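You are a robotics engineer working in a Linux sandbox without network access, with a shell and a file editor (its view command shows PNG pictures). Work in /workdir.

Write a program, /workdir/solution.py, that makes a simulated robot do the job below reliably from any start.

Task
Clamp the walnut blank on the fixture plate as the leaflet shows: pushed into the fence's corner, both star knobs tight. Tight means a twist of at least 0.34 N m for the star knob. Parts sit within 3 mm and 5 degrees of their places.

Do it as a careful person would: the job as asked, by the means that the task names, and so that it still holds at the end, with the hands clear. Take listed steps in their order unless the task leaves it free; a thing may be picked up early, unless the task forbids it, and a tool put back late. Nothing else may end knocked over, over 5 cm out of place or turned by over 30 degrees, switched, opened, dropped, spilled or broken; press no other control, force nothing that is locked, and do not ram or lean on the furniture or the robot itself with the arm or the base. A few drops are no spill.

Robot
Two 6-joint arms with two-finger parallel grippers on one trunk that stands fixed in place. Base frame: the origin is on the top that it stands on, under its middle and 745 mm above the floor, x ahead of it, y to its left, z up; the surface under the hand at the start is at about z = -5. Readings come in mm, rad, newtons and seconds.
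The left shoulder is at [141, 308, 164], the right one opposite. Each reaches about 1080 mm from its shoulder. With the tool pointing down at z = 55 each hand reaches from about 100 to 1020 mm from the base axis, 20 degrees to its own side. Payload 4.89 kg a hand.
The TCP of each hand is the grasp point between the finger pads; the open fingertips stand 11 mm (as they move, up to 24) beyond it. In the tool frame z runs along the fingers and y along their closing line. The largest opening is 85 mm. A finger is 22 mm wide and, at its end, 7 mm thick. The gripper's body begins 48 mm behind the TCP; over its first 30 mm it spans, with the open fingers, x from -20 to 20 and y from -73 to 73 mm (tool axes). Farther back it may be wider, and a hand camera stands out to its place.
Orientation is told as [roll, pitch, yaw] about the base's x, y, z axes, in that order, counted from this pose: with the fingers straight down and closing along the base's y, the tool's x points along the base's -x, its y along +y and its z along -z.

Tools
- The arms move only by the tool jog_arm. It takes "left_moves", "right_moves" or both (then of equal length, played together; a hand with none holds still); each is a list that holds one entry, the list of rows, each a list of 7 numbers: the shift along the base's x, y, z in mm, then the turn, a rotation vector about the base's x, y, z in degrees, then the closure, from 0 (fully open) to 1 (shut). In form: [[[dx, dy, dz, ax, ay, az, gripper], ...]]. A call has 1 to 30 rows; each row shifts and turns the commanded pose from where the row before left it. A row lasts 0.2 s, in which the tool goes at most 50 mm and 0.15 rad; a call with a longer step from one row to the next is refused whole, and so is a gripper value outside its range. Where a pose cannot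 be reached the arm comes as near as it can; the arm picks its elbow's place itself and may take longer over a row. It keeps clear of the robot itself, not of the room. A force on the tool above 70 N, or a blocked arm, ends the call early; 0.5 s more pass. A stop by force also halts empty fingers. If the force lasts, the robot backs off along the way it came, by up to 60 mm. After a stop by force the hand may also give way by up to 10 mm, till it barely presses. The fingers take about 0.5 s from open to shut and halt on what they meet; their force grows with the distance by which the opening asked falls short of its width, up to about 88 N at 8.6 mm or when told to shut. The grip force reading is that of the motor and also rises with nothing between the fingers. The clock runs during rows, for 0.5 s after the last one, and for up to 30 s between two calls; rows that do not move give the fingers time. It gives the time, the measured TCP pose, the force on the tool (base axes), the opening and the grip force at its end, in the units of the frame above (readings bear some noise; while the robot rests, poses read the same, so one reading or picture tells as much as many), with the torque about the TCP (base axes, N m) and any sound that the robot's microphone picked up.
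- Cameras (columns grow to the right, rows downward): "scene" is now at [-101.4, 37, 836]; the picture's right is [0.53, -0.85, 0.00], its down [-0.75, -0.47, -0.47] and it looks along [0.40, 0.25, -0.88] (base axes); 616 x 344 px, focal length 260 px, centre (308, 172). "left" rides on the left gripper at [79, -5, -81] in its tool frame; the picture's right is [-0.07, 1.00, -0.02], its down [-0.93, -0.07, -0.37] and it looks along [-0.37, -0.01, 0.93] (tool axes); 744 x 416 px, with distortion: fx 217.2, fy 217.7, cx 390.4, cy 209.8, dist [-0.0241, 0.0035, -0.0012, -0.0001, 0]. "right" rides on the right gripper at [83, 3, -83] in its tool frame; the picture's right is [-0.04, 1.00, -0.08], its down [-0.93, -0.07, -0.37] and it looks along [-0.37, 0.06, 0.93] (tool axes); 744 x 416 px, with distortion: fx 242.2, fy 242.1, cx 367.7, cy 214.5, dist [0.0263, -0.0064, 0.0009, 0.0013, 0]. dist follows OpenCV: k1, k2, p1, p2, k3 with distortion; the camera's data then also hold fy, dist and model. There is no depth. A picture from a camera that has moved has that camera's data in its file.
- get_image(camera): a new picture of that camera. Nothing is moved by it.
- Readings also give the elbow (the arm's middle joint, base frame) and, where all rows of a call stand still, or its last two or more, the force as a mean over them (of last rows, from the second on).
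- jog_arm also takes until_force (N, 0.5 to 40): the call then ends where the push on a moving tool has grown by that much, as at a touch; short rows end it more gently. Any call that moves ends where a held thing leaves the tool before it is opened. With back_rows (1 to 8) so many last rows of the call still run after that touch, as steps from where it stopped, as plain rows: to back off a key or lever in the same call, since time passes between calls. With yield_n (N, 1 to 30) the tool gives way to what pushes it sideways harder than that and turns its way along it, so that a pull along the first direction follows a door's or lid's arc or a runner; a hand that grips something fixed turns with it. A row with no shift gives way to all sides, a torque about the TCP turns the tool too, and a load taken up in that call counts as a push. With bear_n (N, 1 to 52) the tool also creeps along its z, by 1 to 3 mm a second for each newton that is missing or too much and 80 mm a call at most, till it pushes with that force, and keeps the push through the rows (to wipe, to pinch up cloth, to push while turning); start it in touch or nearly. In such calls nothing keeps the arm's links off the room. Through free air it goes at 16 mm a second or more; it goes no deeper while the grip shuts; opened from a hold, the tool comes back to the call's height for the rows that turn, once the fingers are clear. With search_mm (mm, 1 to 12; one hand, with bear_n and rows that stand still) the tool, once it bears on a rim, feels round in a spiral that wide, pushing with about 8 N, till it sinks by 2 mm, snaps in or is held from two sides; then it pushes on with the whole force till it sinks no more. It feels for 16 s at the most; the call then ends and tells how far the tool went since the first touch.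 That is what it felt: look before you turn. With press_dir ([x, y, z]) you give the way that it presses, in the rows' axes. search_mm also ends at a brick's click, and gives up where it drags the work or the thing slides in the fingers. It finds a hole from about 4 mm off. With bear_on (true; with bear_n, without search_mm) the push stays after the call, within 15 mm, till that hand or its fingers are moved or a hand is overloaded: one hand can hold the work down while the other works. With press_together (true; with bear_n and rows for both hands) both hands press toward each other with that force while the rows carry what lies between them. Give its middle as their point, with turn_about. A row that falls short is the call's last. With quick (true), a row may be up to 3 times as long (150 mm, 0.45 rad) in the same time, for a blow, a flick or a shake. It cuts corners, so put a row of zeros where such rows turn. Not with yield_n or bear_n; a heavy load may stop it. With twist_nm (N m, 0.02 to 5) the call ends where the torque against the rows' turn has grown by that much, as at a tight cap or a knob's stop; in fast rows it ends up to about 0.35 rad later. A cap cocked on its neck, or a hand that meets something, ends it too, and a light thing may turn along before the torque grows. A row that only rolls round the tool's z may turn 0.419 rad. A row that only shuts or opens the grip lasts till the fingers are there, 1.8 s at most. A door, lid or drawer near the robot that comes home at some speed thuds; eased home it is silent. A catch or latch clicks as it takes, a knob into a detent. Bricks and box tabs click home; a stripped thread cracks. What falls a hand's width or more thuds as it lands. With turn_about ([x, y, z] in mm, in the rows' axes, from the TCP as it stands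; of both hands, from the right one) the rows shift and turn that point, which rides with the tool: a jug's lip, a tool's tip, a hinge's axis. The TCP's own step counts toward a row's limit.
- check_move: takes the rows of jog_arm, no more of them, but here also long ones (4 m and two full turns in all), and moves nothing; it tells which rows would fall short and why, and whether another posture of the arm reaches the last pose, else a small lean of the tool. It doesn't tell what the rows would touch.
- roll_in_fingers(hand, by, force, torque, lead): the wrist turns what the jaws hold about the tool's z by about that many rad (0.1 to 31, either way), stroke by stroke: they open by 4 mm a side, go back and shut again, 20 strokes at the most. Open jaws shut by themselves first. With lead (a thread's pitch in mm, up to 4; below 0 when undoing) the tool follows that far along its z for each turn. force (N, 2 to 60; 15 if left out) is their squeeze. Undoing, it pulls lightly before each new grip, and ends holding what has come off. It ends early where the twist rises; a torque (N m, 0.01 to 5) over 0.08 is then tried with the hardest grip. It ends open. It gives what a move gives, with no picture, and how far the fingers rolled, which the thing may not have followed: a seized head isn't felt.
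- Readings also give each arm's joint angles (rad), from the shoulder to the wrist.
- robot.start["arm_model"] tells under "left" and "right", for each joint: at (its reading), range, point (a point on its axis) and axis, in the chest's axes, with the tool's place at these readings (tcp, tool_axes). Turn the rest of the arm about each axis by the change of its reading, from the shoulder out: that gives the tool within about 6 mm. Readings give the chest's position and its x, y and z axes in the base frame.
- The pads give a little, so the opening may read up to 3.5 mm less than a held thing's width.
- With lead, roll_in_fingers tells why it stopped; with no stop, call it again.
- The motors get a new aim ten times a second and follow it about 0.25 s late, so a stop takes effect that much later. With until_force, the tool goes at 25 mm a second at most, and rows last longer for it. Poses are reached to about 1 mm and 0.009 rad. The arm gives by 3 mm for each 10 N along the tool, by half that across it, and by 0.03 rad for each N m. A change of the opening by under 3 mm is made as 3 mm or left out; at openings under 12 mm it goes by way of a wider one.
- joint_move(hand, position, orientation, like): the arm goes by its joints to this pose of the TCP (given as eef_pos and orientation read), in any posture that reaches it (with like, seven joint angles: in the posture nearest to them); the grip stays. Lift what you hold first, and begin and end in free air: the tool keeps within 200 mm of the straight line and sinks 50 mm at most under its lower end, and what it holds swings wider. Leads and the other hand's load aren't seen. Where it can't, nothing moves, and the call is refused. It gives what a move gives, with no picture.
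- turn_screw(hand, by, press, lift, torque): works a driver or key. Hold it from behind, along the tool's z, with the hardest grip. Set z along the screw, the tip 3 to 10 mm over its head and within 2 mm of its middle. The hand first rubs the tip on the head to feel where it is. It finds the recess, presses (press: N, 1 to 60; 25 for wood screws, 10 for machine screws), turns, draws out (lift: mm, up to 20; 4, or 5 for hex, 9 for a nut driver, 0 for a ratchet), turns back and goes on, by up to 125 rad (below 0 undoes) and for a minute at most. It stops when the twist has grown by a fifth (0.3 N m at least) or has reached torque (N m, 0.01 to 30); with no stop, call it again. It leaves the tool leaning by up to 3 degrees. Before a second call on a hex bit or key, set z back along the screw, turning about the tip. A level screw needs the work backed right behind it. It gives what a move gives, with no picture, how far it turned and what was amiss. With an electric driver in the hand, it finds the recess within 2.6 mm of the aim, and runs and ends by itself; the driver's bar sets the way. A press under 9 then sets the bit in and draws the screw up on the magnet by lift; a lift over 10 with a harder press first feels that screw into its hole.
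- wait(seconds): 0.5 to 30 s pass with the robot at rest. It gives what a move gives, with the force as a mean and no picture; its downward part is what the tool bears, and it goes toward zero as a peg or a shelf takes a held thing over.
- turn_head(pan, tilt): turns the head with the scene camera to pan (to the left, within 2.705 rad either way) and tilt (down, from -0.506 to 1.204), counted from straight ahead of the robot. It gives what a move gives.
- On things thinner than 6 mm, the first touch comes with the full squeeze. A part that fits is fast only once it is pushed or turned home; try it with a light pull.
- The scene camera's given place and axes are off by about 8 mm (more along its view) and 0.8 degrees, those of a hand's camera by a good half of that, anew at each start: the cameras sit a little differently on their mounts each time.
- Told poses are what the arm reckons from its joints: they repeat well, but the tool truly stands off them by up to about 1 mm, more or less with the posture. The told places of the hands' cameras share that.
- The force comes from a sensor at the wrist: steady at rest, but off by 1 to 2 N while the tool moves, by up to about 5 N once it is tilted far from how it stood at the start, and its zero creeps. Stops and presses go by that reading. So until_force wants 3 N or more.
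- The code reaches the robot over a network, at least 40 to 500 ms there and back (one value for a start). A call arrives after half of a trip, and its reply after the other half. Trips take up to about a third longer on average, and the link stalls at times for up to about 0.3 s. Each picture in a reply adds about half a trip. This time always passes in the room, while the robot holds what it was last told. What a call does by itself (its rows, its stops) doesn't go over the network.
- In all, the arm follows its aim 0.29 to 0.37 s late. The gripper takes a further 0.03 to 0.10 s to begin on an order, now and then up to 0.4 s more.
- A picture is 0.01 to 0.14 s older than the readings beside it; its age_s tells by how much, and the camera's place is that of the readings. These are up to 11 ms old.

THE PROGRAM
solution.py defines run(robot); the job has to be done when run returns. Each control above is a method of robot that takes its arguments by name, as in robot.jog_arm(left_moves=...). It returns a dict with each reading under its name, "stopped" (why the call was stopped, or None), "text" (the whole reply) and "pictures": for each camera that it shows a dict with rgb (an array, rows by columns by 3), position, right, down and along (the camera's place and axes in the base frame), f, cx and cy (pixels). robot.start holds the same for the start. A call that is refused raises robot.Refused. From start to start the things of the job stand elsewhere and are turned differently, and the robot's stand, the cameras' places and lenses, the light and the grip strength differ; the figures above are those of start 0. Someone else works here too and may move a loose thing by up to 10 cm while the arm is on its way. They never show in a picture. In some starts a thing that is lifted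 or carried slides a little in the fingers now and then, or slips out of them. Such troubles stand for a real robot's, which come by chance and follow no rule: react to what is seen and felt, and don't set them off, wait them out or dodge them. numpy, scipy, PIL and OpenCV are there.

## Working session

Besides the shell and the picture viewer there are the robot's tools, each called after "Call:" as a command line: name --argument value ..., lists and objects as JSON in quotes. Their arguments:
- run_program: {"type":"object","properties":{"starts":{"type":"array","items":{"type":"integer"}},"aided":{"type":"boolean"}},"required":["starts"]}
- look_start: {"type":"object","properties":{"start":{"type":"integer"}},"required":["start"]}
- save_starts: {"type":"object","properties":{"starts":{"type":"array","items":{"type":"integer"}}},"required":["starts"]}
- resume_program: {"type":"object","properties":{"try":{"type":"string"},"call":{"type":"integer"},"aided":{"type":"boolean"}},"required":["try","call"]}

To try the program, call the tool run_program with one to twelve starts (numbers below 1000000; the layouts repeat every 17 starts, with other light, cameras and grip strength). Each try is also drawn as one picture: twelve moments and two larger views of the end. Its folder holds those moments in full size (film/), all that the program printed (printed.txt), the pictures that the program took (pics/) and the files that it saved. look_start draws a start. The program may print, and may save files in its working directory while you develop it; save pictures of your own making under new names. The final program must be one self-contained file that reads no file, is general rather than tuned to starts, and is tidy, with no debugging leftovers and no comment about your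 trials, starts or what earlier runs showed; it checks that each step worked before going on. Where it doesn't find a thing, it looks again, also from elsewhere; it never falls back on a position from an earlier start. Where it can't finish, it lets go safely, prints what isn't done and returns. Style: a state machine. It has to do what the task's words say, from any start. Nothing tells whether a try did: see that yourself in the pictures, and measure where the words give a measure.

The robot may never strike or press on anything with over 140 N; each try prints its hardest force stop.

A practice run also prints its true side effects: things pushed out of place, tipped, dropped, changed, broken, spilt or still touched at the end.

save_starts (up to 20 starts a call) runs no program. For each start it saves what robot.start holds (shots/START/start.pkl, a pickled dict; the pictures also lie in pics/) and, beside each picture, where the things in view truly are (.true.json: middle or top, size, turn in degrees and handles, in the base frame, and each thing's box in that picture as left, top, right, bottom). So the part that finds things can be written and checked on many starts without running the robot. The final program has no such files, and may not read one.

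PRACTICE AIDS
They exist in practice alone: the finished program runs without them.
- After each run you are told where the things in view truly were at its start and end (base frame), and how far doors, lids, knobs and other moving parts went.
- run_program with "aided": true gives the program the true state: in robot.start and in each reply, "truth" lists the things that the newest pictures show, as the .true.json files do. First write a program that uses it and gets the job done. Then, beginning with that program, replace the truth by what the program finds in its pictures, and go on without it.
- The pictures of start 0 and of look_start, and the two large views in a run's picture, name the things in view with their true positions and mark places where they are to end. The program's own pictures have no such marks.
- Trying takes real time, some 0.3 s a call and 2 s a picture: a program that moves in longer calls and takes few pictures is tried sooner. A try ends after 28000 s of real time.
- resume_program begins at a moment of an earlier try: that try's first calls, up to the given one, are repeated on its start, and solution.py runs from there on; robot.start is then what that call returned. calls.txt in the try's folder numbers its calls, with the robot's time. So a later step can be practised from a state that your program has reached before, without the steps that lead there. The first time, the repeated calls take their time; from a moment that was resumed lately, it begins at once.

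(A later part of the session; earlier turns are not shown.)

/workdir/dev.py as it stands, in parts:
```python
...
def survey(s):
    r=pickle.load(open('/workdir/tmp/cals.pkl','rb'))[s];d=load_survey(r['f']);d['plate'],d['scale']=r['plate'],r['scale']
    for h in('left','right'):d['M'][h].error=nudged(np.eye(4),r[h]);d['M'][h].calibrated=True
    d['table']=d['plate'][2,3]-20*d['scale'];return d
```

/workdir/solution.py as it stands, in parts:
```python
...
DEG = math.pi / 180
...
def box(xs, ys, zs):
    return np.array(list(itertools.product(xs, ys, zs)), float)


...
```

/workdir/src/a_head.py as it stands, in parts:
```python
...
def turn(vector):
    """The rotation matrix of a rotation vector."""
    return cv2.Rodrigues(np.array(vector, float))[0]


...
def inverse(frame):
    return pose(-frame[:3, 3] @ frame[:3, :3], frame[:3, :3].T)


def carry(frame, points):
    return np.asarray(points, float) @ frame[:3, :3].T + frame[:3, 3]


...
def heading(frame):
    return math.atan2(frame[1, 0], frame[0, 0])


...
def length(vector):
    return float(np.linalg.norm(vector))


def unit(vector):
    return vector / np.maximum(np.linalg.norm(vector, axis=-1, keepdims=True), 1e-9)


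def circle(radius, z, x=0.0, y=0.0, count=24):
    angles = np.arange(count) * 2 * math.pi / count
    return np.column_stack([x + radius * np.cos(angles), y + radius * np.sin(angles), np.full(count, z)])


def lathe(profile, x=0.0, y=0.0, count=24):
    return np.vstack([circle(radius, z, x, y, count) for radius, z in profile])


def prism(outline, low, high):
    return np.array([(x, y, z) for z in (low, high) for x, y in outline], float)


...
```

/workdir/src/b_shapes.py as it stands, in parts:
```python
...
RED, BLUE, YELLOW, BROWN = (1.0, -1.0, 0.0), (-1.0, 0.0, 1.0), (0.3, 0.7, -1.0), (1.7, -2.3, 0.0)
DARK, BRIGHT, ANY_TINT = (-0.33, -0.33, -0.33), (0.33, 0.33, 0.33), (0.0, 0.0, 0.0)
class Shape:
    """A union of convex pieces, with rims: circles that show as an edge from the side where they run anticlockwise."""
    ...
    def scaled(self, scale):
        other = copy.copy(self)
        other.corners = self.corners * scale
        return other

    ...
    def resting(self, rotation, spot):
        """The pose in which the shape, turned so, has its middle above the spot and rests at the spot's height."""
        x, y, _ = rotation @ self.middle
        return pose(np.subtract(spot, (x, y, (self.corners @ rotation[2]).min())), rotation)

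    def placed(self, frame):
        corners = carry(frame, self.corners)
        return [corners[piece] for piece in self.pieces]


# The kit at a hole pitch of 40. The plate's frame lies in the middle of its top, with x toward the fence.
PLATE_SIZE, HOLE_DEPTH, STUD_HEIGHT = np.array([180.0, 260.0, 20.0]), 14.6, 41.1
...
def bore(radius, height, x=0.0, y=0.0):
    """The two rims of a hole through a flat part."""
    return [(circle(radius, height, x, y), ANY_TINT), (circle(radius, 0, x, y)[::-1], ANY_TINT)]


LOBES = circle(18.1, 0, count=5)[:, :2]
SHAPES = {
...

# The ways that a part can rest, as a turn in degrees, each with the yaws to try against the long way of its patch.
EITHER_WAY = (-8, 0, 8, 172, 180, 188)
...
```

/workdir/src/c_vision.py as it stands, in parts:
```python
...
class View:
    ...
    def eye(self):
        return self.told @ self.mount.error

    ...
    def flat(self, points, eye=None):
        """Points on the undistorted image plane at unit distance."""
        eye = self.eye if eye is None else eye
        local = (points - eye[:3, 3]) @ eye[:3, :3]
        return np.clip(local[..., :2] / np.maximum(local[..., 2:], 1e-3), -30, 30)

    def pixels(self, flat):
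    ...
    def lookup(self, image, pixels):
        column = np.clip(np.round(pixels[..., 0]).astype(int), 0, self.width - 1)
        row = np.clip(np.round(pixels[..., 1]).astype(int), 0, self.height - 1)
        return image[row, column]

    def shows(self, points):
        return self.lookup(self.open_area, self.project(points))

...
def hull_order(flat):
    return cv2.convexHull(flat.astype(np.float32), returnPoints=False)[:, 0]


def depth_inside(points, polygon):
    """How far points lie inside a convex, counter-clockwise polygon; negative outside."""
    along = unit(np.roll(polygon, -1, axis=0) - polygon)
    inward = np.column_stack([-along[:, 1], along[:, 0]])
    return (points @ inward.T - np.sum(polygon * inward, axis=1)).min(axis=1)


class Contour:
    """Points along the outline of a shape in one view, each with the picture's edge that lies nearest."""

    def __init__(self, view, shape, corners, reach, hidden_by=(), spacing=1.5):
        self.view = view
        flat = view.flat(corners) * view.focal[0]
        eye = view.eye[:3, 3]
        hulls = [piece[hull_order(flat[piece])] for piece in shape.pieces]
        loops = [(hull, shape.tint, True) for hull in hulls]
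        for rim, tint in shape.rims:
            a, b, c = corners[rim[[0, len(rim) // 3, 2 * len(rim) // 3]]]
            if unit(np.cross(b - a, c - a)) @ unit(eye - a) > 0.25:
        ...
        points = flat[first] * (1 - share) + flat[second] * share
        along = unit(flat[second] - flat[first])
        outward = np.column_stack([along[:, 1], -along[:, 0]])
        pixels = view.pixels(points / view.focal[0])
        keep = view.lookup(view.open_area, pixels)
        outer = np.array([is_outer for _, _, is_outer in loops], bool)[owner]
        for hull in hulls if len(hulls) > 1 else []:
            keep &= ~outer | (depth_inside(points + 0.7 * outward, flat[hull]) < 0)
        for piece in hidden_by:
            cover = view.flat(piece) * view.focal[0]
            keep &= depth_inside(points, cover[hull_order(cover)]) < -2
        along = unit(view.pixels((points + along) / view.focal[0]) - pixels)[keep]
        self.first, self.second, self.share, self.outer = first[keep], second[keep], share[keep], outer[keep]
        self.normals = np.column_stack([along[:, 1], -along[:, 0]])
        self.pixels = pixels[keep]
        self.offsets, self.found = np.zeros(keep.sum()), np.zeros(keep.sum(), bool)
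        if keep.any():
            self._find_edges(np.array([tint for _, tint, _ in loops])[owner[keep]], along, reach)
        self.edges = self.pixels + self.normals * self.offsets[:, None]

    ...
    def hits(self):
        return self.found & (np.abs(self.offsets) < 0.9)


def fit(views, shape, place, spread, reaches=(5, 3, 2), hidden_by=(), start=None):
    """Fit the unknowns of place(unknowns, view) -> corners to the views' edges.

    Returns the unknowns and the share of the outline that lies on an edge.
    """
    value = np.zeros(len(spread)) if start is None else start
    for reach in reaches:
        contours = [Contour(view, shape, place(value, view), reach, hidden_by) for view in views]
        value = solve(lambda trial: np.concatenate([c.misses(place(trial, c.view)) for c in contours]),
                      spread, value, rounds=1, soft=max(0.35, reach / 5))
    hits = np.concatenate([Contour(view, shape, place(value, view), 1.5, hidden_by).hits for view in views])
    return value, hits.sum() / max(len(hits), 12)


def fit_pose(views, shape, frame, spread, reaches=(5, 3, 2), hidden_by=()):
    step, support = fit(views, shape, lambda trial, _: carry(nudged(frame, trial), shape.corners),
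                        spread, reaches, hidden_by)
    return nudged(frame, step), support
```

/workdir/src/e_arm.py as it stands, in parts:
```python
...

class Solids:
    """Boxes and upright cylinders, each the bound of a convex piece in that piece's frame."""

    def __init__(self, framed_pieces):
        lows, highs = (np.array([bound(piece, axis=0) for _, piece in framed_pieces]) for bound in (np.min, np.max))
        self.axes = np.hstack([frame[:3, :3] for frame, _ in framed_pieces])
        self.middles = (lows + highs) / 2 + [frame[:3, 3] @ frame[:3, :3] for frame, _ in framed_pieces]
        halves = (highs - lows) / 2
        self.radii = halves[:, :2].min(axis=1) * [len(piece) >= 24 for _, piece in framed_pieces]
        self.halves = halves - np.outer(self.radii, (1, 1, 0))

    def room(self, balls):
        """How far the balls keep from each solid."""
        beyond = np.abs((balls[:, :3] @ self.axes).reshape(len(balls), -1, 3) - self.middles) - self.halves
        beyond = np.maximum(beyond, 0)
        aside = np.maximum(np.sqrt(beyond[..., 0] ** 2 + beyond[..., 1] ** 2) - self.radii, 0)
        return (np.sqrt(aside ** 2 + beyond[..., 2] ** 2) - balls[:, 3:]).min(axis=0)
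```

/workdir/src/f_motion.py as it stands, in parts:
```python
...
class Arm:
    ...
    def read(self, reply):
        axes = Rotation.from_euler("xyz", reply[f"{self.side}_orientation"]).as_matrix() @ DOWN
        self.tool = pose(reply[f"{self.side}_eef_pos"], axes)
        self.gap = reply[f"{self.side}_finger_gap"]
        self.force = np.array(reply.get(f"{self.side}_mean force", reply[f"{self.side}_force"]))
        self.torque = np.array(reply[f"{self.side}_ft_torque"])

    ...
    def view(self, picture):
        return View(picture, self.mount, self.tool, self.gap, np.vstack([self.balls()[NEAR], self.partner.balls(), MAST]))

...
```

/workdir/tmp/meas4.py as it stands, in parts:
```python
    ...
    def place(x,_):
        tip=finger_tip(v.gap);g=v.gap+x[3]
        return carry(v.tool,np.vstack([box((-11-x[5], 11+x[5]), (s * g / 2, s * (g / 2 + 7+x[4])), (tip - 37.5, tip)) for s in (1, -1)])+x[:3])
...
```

View /workdir/tmp/a.png

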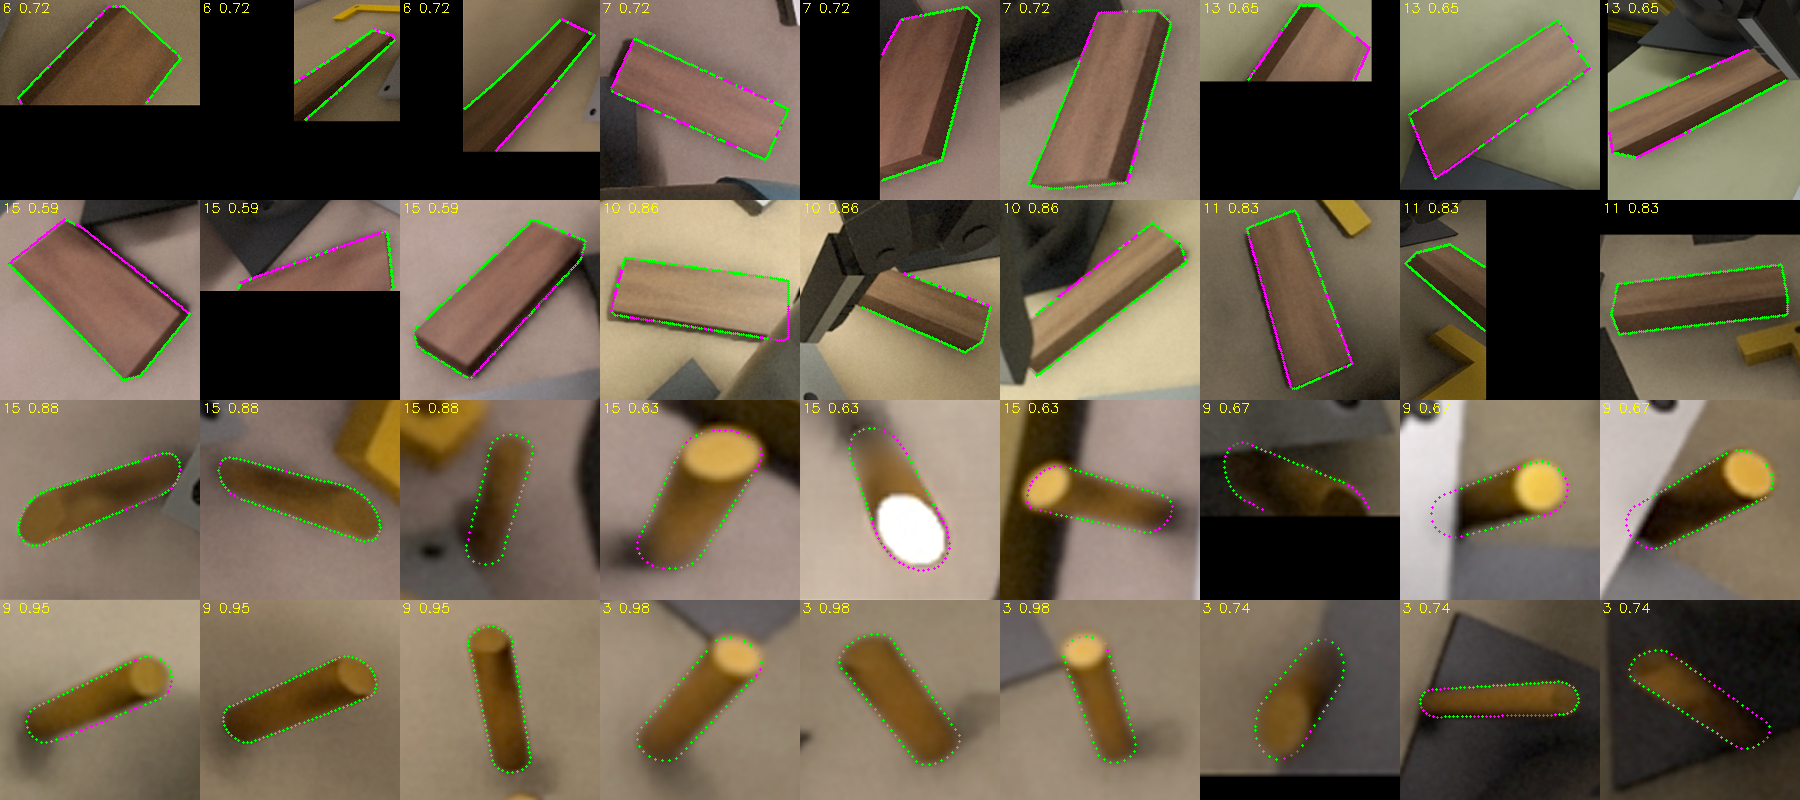

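```bash
cd /workdir && python3 - <<'E'
s=open('/workdir/src/b_shapes.py').read()
a=s.index('LOBES = circle');b=s.index('# The ways that a part can rest')
s=s[:a]+'''def star(radius, x=0.0, y=0.0, count=24):
    return lathe([(radius - 1, 14), (radius, 16), (radius, 22.7), (radius - 1.4, 24.7)], x, y, count)


SHAPES = {
    "pin": Shape([lathe([(4.65, 0), (5.8, 1.15), (5.8, 40.85), (4.65, 42)])], YELLOW),
    "fence": Shape([box((-14, 176), (-14, 14), (0, 12)), box((-14, 14), (-57.8, 0), (0, 12))], YELLOW,
                   bore(6.1, 12) + bore(6.1, 12, 160)),
    "blank": Shape([box((-85, 85), (-28, 28), (0, 18))], BROWN),
    "post": Shape([lathe([(4.6, 0), (5.6, 1), (5.6, 14)]), lathe([(10.75, 13.4), (10.75, 31)]),
                   lathe([(3.8, 30), (3.8, 42.8), (2.8, 43.8)])], BLUE),
    "arm": Shape([prism([(-41.7, -11.9), (26.4, -11.9), (41.7, -6.7), (41.7, 6.7), (26.4, 11.9), (-41.7, 11.9)], 0, 10)],
                 RED, bore(4.4, 10, 10) + bore(4.4, 10, -30)),
    "washer": Shape([lathe([(12, 0), (12, 5)])], ANY_TINT, bore(4.45, 5)),
    "knob": Shape([lathe([(9, 0), (9, 24)]), star(20)] + [star(9.1, x, y, 12) for x, y, _ in circle(17.85, 0, count=5)],
                  DARK, [(circle(7.8, 24.8), DARK)])}

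'''+s[b:]
e=open('/workdir/src/e_arm.py').read()
i=e.index('class Solids');sol=e[i:];open('/workdir/src/e_arm.py','w').write(e[:i])
sol=sol.rstrip('\n')+'''

    def hide(self, points, eye):
        """Which points lie in a solid or behind one, seen from the eye."""
        local = (points @ self.axes).reshape(-1, *self.middles.shape) - self.middles
        heading_for = (eye @ self.axes).reshape(-1, 3) - self.middles - local + 1e-9
        halves = self.halves + np.outer(self.radii, (1, 1, 0)) - 0.8
        crossings = (-halves - local) / heading_for, (halves - local) / heading_for
        enter, leave = np.minimum(*crossings).max(axis=2), np.maximum(*crossings).min(axis=2)
        return (np.maximum(enter, 0) < np.minimum(leave, 1)).any(axis=1)


'''
s=s.replace('# The kit at a hole pitch of 40.',sol+'# The kit at a hole pitch of 40.')
s=s.replace('''    def placed(self, frame):
        corners = carry(frame, self.corners)
        return [corners[piece] for piece in self.pieces]
''','''    def placed(self, frame):
        return [(frame, self.corners[piece]) for piece in self.pieces]
''')
open('/workdir/src/b_shapes.py','w').write(s)

s=open('/workdir/src/c_vision.py').read()
s=s.replace('''        for piece in hidden_by:
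            cover = view.flat(piece) * view.focal[0]
            keep &= depth_inside(points, cover[hull_order(cover)]) < -2
''','''        places = corners[first] * (1 - share) + corners[second] * share
        if solids is not None:
            keep &= ~solids.hide(places, eye)
        self.tolerance = 0.5 + 0.5 * view.focal[0] / np.maximum((places[keep] - eye) @ view.eye[:3, 2], 50)
''').replace("hidden_by=()","solids=None").replace("hidden_by","solids").replace("np.abs(self.offsets) < 0.9","np.abs(self.offsets) < self.tolerance").replace("place(value, view), 1.5, solids","place(value, view), 2, solids")
s=s.replace("return value, hits.sum() / max(len(hits), 12)","return value, hits.sum() / (len(hits) + 10)")
open('/workdir/src/c_vision.py','w').write(s)
s=open('/workdir/src/d_find.py').read().replace("hidden_by=()","solids=None").replace("hidden_by","solids");open('/workdir/src/d_find.py','w').write(s)
E
cat > tmp/t.py <<'E'
from dev import *
D={k:[] for k in SHAPES}
for s in range(17):
    d=survey(s);V=[v for v in d['V'] if v.hand!='scene' and v.tag!='start']
    for k in D:
      sh=SHAPES[k].scaled(d['scale'])
      for t in d['T']:
        if not t['name'].endswith(k) or t['tilt']:continue
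        W=[v for v in V if v.shows(np.array(t['centre']))];W.sort(key=lambda v:length(v.eye[:3,3]-t['centre']));W=W[:6]
        g,sup=max((fit_pose(W,sh,sh.resting(turn(Z*(t['yaw']+a)*DEG),[*t['centre'][:2],d['table']+(8 if k=='washer' else 0)]),[8,8,3*(k=='washer'),0,0,.2],(4,3,2,2)) for a in ((0,90,180,270) if k in('arm','fence') else (0,))),key=itemgetter(1))
        if k=='washer':print(s,round(sup,2),carry(inverse(d['plate']),g[:3,3])[:2].round(),round(g[2,3]-d['table'],1),end='; ')
        for v in W:
            c=Contour(v,sh,carry(g,sh.corners),2);p,n=c.pixels[c.outer],c.normals[c.outer]
            D[k].append(v.lookup(v.logs,p-2*n)-v.lookup(v.logs,p+2*n))
print()
dirs=unit(np.random.default_rng(0).normal(size=(3000,3)))*1.4
for k in D:
    A=np.vstack(D[k])[::3];sc=((A@dirs.T)>.09).mean(0);print(k,((A@np.array(SHAPES[k].tint))>.09).mean().round(2),sc.max().round(2),dirs[sc.argmax()],np.median(A,0))
E
./py tmp/t.py
```

```text
0 0.85 [155.  40.] 8.0; 0 0.87 [155. -40.] 7.7; 1 0.88 [155.  40.] 7.8; 1 0.92 [155. -40.] 8.0; 2 0.85 [155.  40.] 7.6; 2 0.85 [155. -40.] 7.6; 3 0.77 [155.  40.] 7.4; 3 0.8 [155. -40.] 7.4; 4 0.79 [155.  40.] 7.7; 4 0.84 [155. -40.] 7.5; 5 0.79 [155.  40.] 7.9; 5 0.77 [155. -40.] 8.0; 6 0.74 [153.  51.] 7.8; 6 0.79 [155. -40.] 7.8; 7 0.86 [155.  40.] 8.4; 7 0.83 [155. -40.] 8.0; 8 0.82 [155.  40.] 7.5; 8 0.86 [155. -40.] 8.4; 9 0.81 [154.  40.] 8.1; 9 0.84 [154. -40.] 8.5; 10 0.89 [155.  40.] 8.0; 10 0.79 [155. -40.] 7.9; 11 0.86 [155.  40.] 7.5; 11 0.87 [156. -40.] 7.1; 12 0.75 [155.  40.] 7.0; 12 0.65 [155. -40.] 8.6; 13 0.73 [155.  40.] 7.1; 13 0.72 [156. -41.] 7.1; 14 0.77 [155.  40.] 7.5; 14 0.8 [155. -40.] 8.1; 15 0.84 [154.  40.] 6.9; 15 0.73 [154. -40.] 7.6; 16 0.87 [155.  40.] 7.6; 16 0.79 [155. -40.] 7.7; 
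pin 0.96 0.97 [ 0.74  0.43 -1.11] [-0.31 -0.55 -1.18]
fence 0.99 0.99 [ 0.57  0.59 -1.13] [ 0.32  0.21 -0.73]
blank 0.95 0.97 [ 1.12 -0.37 -0.76] [-0.27 -0.47 -0.56]
post 0.99 0.99 [-0.68 -0.52  1.11] [-0.99 -0.64 -0.01]
arm 0.99 0.99 [ 0.98 -0.81 -0.59] [-0.04 -1.08 -1.14]
washer 0.0 0.93 [-1.04  0.2   0.92] [0.08 0.17 0.36]
knob 0.91 0.94 [-1.12 -0.66  0.51] [-0.99 -0.97 -0.91]
```

```bash
cd /workdir && cat > tmp/t.py <<'E'
from dev import *
for s in range(17):
    d=survey(s)
    for t in d['T']:
        if 'leaflet' in t['name']:print(s,t['name'][:4],carry(inverse(d['plate']),t['centre'])[:2].round(),t['size'],round(t['yaw']+90-heading(d['plate'])/DEG),end=' | ')
    if s%2:print()
print({t['name']:t['size'] for s in (7,8,10,15) for t in survey(s)['T']})
E
./py tmp/t.py
```

```text
0 fixt [314.   1.] [399.0, 183.0, 252.0] 0 | 1 fixt [297. -46.] [412.0, 189.0, 261.0] -2 | 
2 fixt [307. -15.] [400.0, 183.0, 253.0] 0 | 3 fixt [298. -43.] [452.0, 207.0, 285.0] 2 | 
4 fixt [323.  47.] [437.0, 200.0, 276.0] -1 | 5 fixt [323.  32.] [425.0, 195.0, 268.0] -1 | 
6 gear [ 313. -820.] [421.0, 193.0, 266.0] 0 | 6 fixt [308.  61.] [421.0, 193.0, 266.0] -4 | 7 fixt [306.  24.] [440.0, 202.0, 278.0] -2 | 
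8 fixt [299.   9.] [450.0, 206.0, 284.0] 0 | 9 fixt [293.  62.] [390.0, 179.0, 247.0] 5 | 
10 fixt [321.  -5.] [433.0, 198.0, 273.0] -2 | 11 fixt [313.  22.] [455.0, 208.0, 287.0] -1 | 
12 fixt [298.  64.] [397.0, 182.0, 251.0] -2 | 13 fixt [296. -75.] [392.0, 180.0, 248.0] 0 | 
14 fixt [322. -27.] [441.0, 202.0, 279.0] 0 | 15 fixt [293. 102.] [391.0, 179.0, 247.0] 6 | 
16 fixt [297.  18.] [426.0, 195.0, 269.0] 0 | {'corner fence': [185.0, 70.0, 12.0], 'walnut blank': [165.0, 54.0, 18.0], 'locating pin': [12.0, 12.0, 41.0], 'heel post': [21.0, 21.0, 43.0], 'clamp arm': [23.0, 82.0, 10.0], 'thick washer': [23.0, 23.0, 5.0], 'star knob': [50.0, 51.0, 24.0], 'fixture leaflet': [391.0, 179.0, 247.0], 'red gear': [46.0, 44.0, 33.0], 'short spacer': [19.0, 19.0, 8.0], 'tall spacer': [21.0, 21.0, 21.0], 'yellow gear': [62.0, 61.0, 33.0], 'green gear': [81.0, 80.0, 33.0]}
```

```bash
cd /workdir && ls && wc -l src/*.py
```

```text
dev.py
pics
py
runs
shots
solution.py
src
start0
tmp
  124 src/a_head.py
  134 src/b_shapes.py
  207 src/c_vision.py
   66 src/d_find.py
   65 src/d_parts.py
   84 src/e_arm.py
  173 src/f_motion.py
  853 total
```

```bash
cd /workdir && cat src/a_head.py src/b_shapes.py
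```

```text
"""Clamp the walnut blank on the fixture plate, in the order of the leaflet.

Lengths are in mm and angles in rad. A pose is a 4 x 4 matrix, in the base frame unless its name says otherwise.
"""
import copy
import itertools
import math
from functools import cached_property, lru_cache
from operator import itemgetter

import cv2
import numpy as np
from scipy.sparse.csgraph import dijkstra
from scipy.spatial.distance import cdist
from scipy.spatial.transform import Rotation

X, Y, Z = np.eye(3)
DEG = math.pi / 180


# ---------------------------------------------------------------- geometry

def turn(vector):
    """The rotation matrix of a rotation vector."""
    return cv2.Rodrigues(np.array(vector, float))[0]


def turn_vector(rotation):
    return Rotation.from_matrix(rotation).as_rotvec()


def turn_between(first, second):
    """The rotation vector that takes one direction into another."""
    axis = np.cross(first, second)
    return unit(axis) * math.atan2(length(axis), first @ second)


def pose(position=(0, 0, 0), rotation=None):
    result = np.eye(4)
    result[:3, 3] = position
    if rotation is not None:
        result[:3, :3] = rotation
    return result


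def inverse(frame):
    return pose(-frame[:3, 3] @ frame[:3, :3], frame[:3, :3].T)


def carry(frame, points):
    return np.asarray(points, float) @ frame[:3, :3].T + frame[:3, 3]


def shifted(frame, shift):
    return pose(frame[:3, 3] + shift, frame[:3, :3])


def nudged(frame, step):
    """The frame shifted by step[:3] and turned about its own origin by step[3:6], in its parent's axes."""
    return pose(frame[:3, 3] + step[:3], turn(step[3:6]) @ frame[:3, :3])


def apart(frame, other):
    """The distance and the angle between two poses."""
    return length(frame[:3, 3] - other[:3, 3]), length(turn_vector(frame[:3, :3] @ other[:3, :3].T))


def heading(frame):
    return math.atan2(frame[1, 0], frame[0, 0])


def wrap(angle, period=2 * math.pi):
    return (angle + period / 2) % period - period / 2


def length(vector):
    return float(np.linalg.norm(vector))


def unit(vector):
    return vector / np.maximum(np.linalg.norm(vector, axis=-1, keepdims=True), 1e-9)


def circle(radius, z, x=0.0, y=0.0, count=24):
    angles = np.arange(count) * 2 * math.pi / count
    return np.column_stack([x + radius * np.cos(angles), y + radius * np.sin(angles), np.full(count, z)])


def lathe(profile, x=0.0, y=0.0, count=24):
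    return np.vstack([circle(radius, z, x, y, count) for radius, z in profile])


def prism(outline, low, high):
    return np.array([(x, y, z) for z in (low, high) for x, y in outline], float)


def box(xs, ys, zs):
    return np.array(list(itertools.product(xs, ys, zs)), float)


def level_grid(xs, ys, z):
    return np.stack([*np.meshgrid(xs, ys, indexing="ij"), np.full((len(xs), len(ys)), float(z))], axis=-1)


def solve(residuals, spread, start=None, rounds=3, soft=0.5):
    """Robust least squares for unknowns that are expected within `spread` of zero; a spread of 0 fixes one."""
    spread = np.asarray(spread, float)
    free = np.flatnonzero(spread)
    value = np.zeros(len(spread)) if start is None else np.array(start, float)
    for _ in range(rounds):
        now = residuals(value)
        slope = np.empty((len(now), len(free)))
        for column, index in enumerate(free):
            probe = value.copy()
            probe[index] += 1e-3 * spread[index]
            slope[:, column] = (residuals(probe) - now) / 1e-3
        step = np.zeros(len(free))
        for _ in range(4):
            weighted = slope.T / (1 + ((now + slope @ step) / soft) ** 2) / (2 * soft) ** 2
            step = -np.linalg.solve(weighted @ slope + np.eye(len(free)), weighted @ now + value[free] / spread[free])
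        value[free] += step * spread[free]
    return value


# ---------------------------------------------------------------- shapes

# A tint weighs the logs of red, green and blue so that their sum is higher inside an outline than outside.
RED, BLUE, YELLOW, BROWN = (1.0, -1.0, 0.0), (-1.0, 0.0, 1.0), (0.3, 0.7, -1.0), (1.7, -2.3, 0.0)
DARK, BRIGHT, ANY_TINT = (-0.33, -0.33, -0.33), (0.33, 0.33, 0.33), (0.0, 0.0, 0.0)


class Shape:
    """A union of convex pieces, with rims: circles that show as an edge from the side where they run anticlockwise."""

    def __init__(self, pieces, tint=ANY_TINT, rims=()):
        groups = list(pieces) + [rim for rim, _ in rims]
        self.corners = np.vstack(groups).astype(float)
        indices = np.split(np.arange(len(self.corners)), np.cumsum([len(group) for group in groups])[:-1])
        self.pieces = indices[:len(pieces)]
        self.rims = [(index, rim_tint) for index, (_, rim_tint) in zip(indices[len(pieces):], rims)]
        self.tint = tint

    def scaled(self, scale):
        other = copy.copy(self)
        other.corners = self.corners * scale
        return other

    @property
    def middle(self):
        return (self.corners.min(axis=0) + self.corners.max(axis=0)) / 2

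    def resting(self, rotation, spot):
        """The pose in which the shape, turned so, has its middle above the spot and rests at the spot's height."""
        x, y, _ = rotation @ self.middle
        return pose(np.subtract(spot, (x, y, (self.corners @ rotation[2]).min())), rotation)

    def placed(self, frame):
        return [(frame, self.corners[piece]) for piece in self.pieces]


class Solids:
    """Boxes and upright cylinders, each the bound of a convex piece in that piece's frame."""

    def __init__(self, framed_pieces):
        lows, highs = (np.array([bound(piece, axis=0) for _, piece in framed_pieces]) for bound in (np.min, np.max))
        self.axes = np.hstack([frame[:3, :3] for frame, _ in framed_pieces])
        self.middles = (lows + highs) / 2 + [frame[:3, 3] @ frame[:3, :3] for frame, _ in framed_pieces]
        halves = (highs - lows) / 2
        self.radii = halves[:, :2].min(axis=1) * [len(piece) >= 24 for _, piece in framed_pieces]
        self.halves = halves - np.outer(self.radii, (1, 1, 0))

    def room(self, balls):
        """How far the balls keep from each solid."""
        beyond = np.abs((balls[:, :3] @ self.axes).reshape(len(balls), -1, 3) - self.middles) - self.halves
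        beyond = np.maximum(beyond, 0)
        aside = np.maximum(np.sqrt(beyond[..., 0] ** 2 + beyond[..., 1] ** 2) - self.radii, 0)
        return (np.sqrt(aside ** 2 + beyond[..., 2] ** 2) - balls[:, 3:]).min(axis=0)

    def hide(self, points, eye):
        """Which points lie in a solid or behind one, seen from the eye."""
        local = (points @ self.axes).reshape(-1, *self.middles.shape) - self.middles
        heading_for = (eye @ self.axes).reshape(-1, 3) - self.middles - local + 1e-9
        halves = self.halves + np.outer(self.radii, (1, 1, 0)) - 0.8
        crossings = (-halves - local) / heading_for, (halves - local) / heading_for
        enter, leave = np.minimum(*crossings).max(axis=2), np.maximum(*crossings).min(axis=2)
        return (np.maximum(enter, 0) < np.minimum(leave, 1)).any(axis=1)


# The kit at a hole pitch of 40. The plate's frame lies in the middle of its top, with x toward the fence.
PLATE_SIZE, HOLE_DEPTH, STUD_HEIGHT = np.array([180.0, 260.0, 20.0]), 14.6, 41.1
HOLES = list(itertools.product(range(-60, 61, 40), range(-100, 101, 40)))
PIN_HOLES, STUDS, POST_HOLES = [(60, 100), (60, -60)], [(-20, 60), (-20, -60)], [(-60, 60), (-60, -60)]
PLAIN_HOLES = [hole for hole in HOLES if hole not in PIN_HOLES + STUDS + POST_HOLES]
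PLATE_MARKS = Shape([], rims=[(circle(6.1, 0, *hole), DARK) for hole in PLAIN_HOLES]
                    + [(circle(11, 0, *hole), YELLOW) for hole in PIN_HOLES]
                    + [(circle(11, 0, *hole), BLUE) for hole in POST_HOLES])
LEAFLET = Shape([np.array([(-91.6, -199.5, 6), (-91.6, 199.5, 6), (51.6, 199.5, 252), (51.6, -199.5, 252)])], BRIGHT)


def bore(radius, height, x=0.0, y=0.0):
    """The two rims of a hole through a flat part."""
    return [(circle(radius, height, x, y), ANY_TINT), (circle(radius, 0, x, y)[::-1], ANY_TINT)]


def star(radius, x=0.0, y=0.0, count=24):
    return lathe([(radius - 1, 14), (radius, 16), (radius, 22.7), (radius - 1.4, 24.7)], x, y, count)


SHAPES = {
    "pin": Shape([lathe([(4.65, 0), (5.8, 1.15), (5.8, 40.85), (4.65, 42)])], YELLOW),
    "fence": Shape([box((-14, 176), (-14, 14), (0, 12)), box((-14, 14), (-57.8, 0), (0, 12))], YELLOW,
                   bore(6.1, 12) + bore(6.1, 12, 160)),
    "blank": Shape([box((-85, 85), (-28, 28), (0, 18))], BROWN),
    "post": Shape([lathe([(4.6, 0), (5.6, 1), (5.6, 14)]), lathe([(10.75, 13.4), (10.75, 31)]),
                   lathe([(3.8, 30), (3.8, 42.8), (2.8, 43.8)])], BLUE),
    "arm": Shape([prism([(-41.7, -11.9), (26.4, -11.9), (41.7, -6.7), (41.7, 6.7), (26.4, 11.9), (-41.7, 11.9)], 0, 10)],
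                 RED, bore(4.4, 10, 10) + bore(4.4, 10, -30)),
    "washer": Shape([lathe([(12, 0), (12, 5)])], ANY_TINT, bore(4.45, 5)),
    "knob": Shape([lathe([(9, 0), (9, 24)]), star(20)] + [star(9.1, x, y, 12) for x, y, _ in circle(17.85, 0, count=5)],
                  DARK, [(circle(7.8, 24.8), DARK)])}

# The ways that a part can rest, as a turn in degrees, each with the yaws to try against the long way of its patch.
EITHER_WAY = (-8, 0, 8, 172, 180, 188)
RESTS = {"pin": {(0, 0, 0): [0], (0, 90, 0): [0]},
         "fence": {(0, 0, 0): EITHER_WAY, (180, 0, 0): EITHER_WAY},
         "blank": {(0, 0, 0): (-4, 0, 4), (90, 0, 0): (-8, 0, 8)},
         "post": {(0, 0, 0): [0], (0, 90, 0): (0, 180)},
         "arm": {(0, 0, 0): (0, 180), (90, 0, 0): (0, 180)},
         "washer": {(0, 0, 0): [0]},
         "knob": {(0, 0, 0): range(0, 72, 18), (0, -41, 0): range(0, 360, 45), (180, 0, 0): range(0, 72, 18)}}


def finger_tip(gap):
    """How far the fingertips stand beyond the TCP at this gap."""
    return math.sqrt(57.5 ** 2 - (gap / 2 - 5.6) ** 2) - 33


def pad_pieces(gap):
    tip = finger_tip(gap)
    return [box((-11, 11), (side * gap / 2, side * (gap / 2 + 7)), (tip - 37.5, tip)) for side in (1, -1)]


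def hand_pieces(gap):
    """The gripper as convex pieces in the tool frame."""
    tip, inner = finger_tip(gap), gap / 2
    knuckle_z = -68 - 0.23 * gap
    finger = [
        np.vstack([box((-7.5, 7.5), (inner + 5, inner + 13), (tip - 20, tip - 7)),
                   box((-8, 8), (inner + 2, inner + 15), (tip - 50, tip - 36))]),
        np.vstack([box((-14, 14), (inner + 1, inner + 14), (tip - 50, tip - 39)),
                   box((-20, 20), (0.6 * inner + 3, 0.6 * inner + 17), (0.6 * tip - 60, 0.6 * tip - 53)),
                   box((-20, 20), (7, 20), (-84, -76))]),
        np.vstack([box((-14, 14), (inner + 8, inner + 32), (tip - 56, tip - 45)),
                   box((-14, 14), (25, 62 + 0.1 * gap), (knuckle_z - 8, knuckle_z + 5))])]
    return (pad_pieces(gap) + [piece * (1, side, 1) for piece in finger for side in (1, -1)]
            + [lathe([(39, -150), (39, -85), (30, -64)], count=12)])
```

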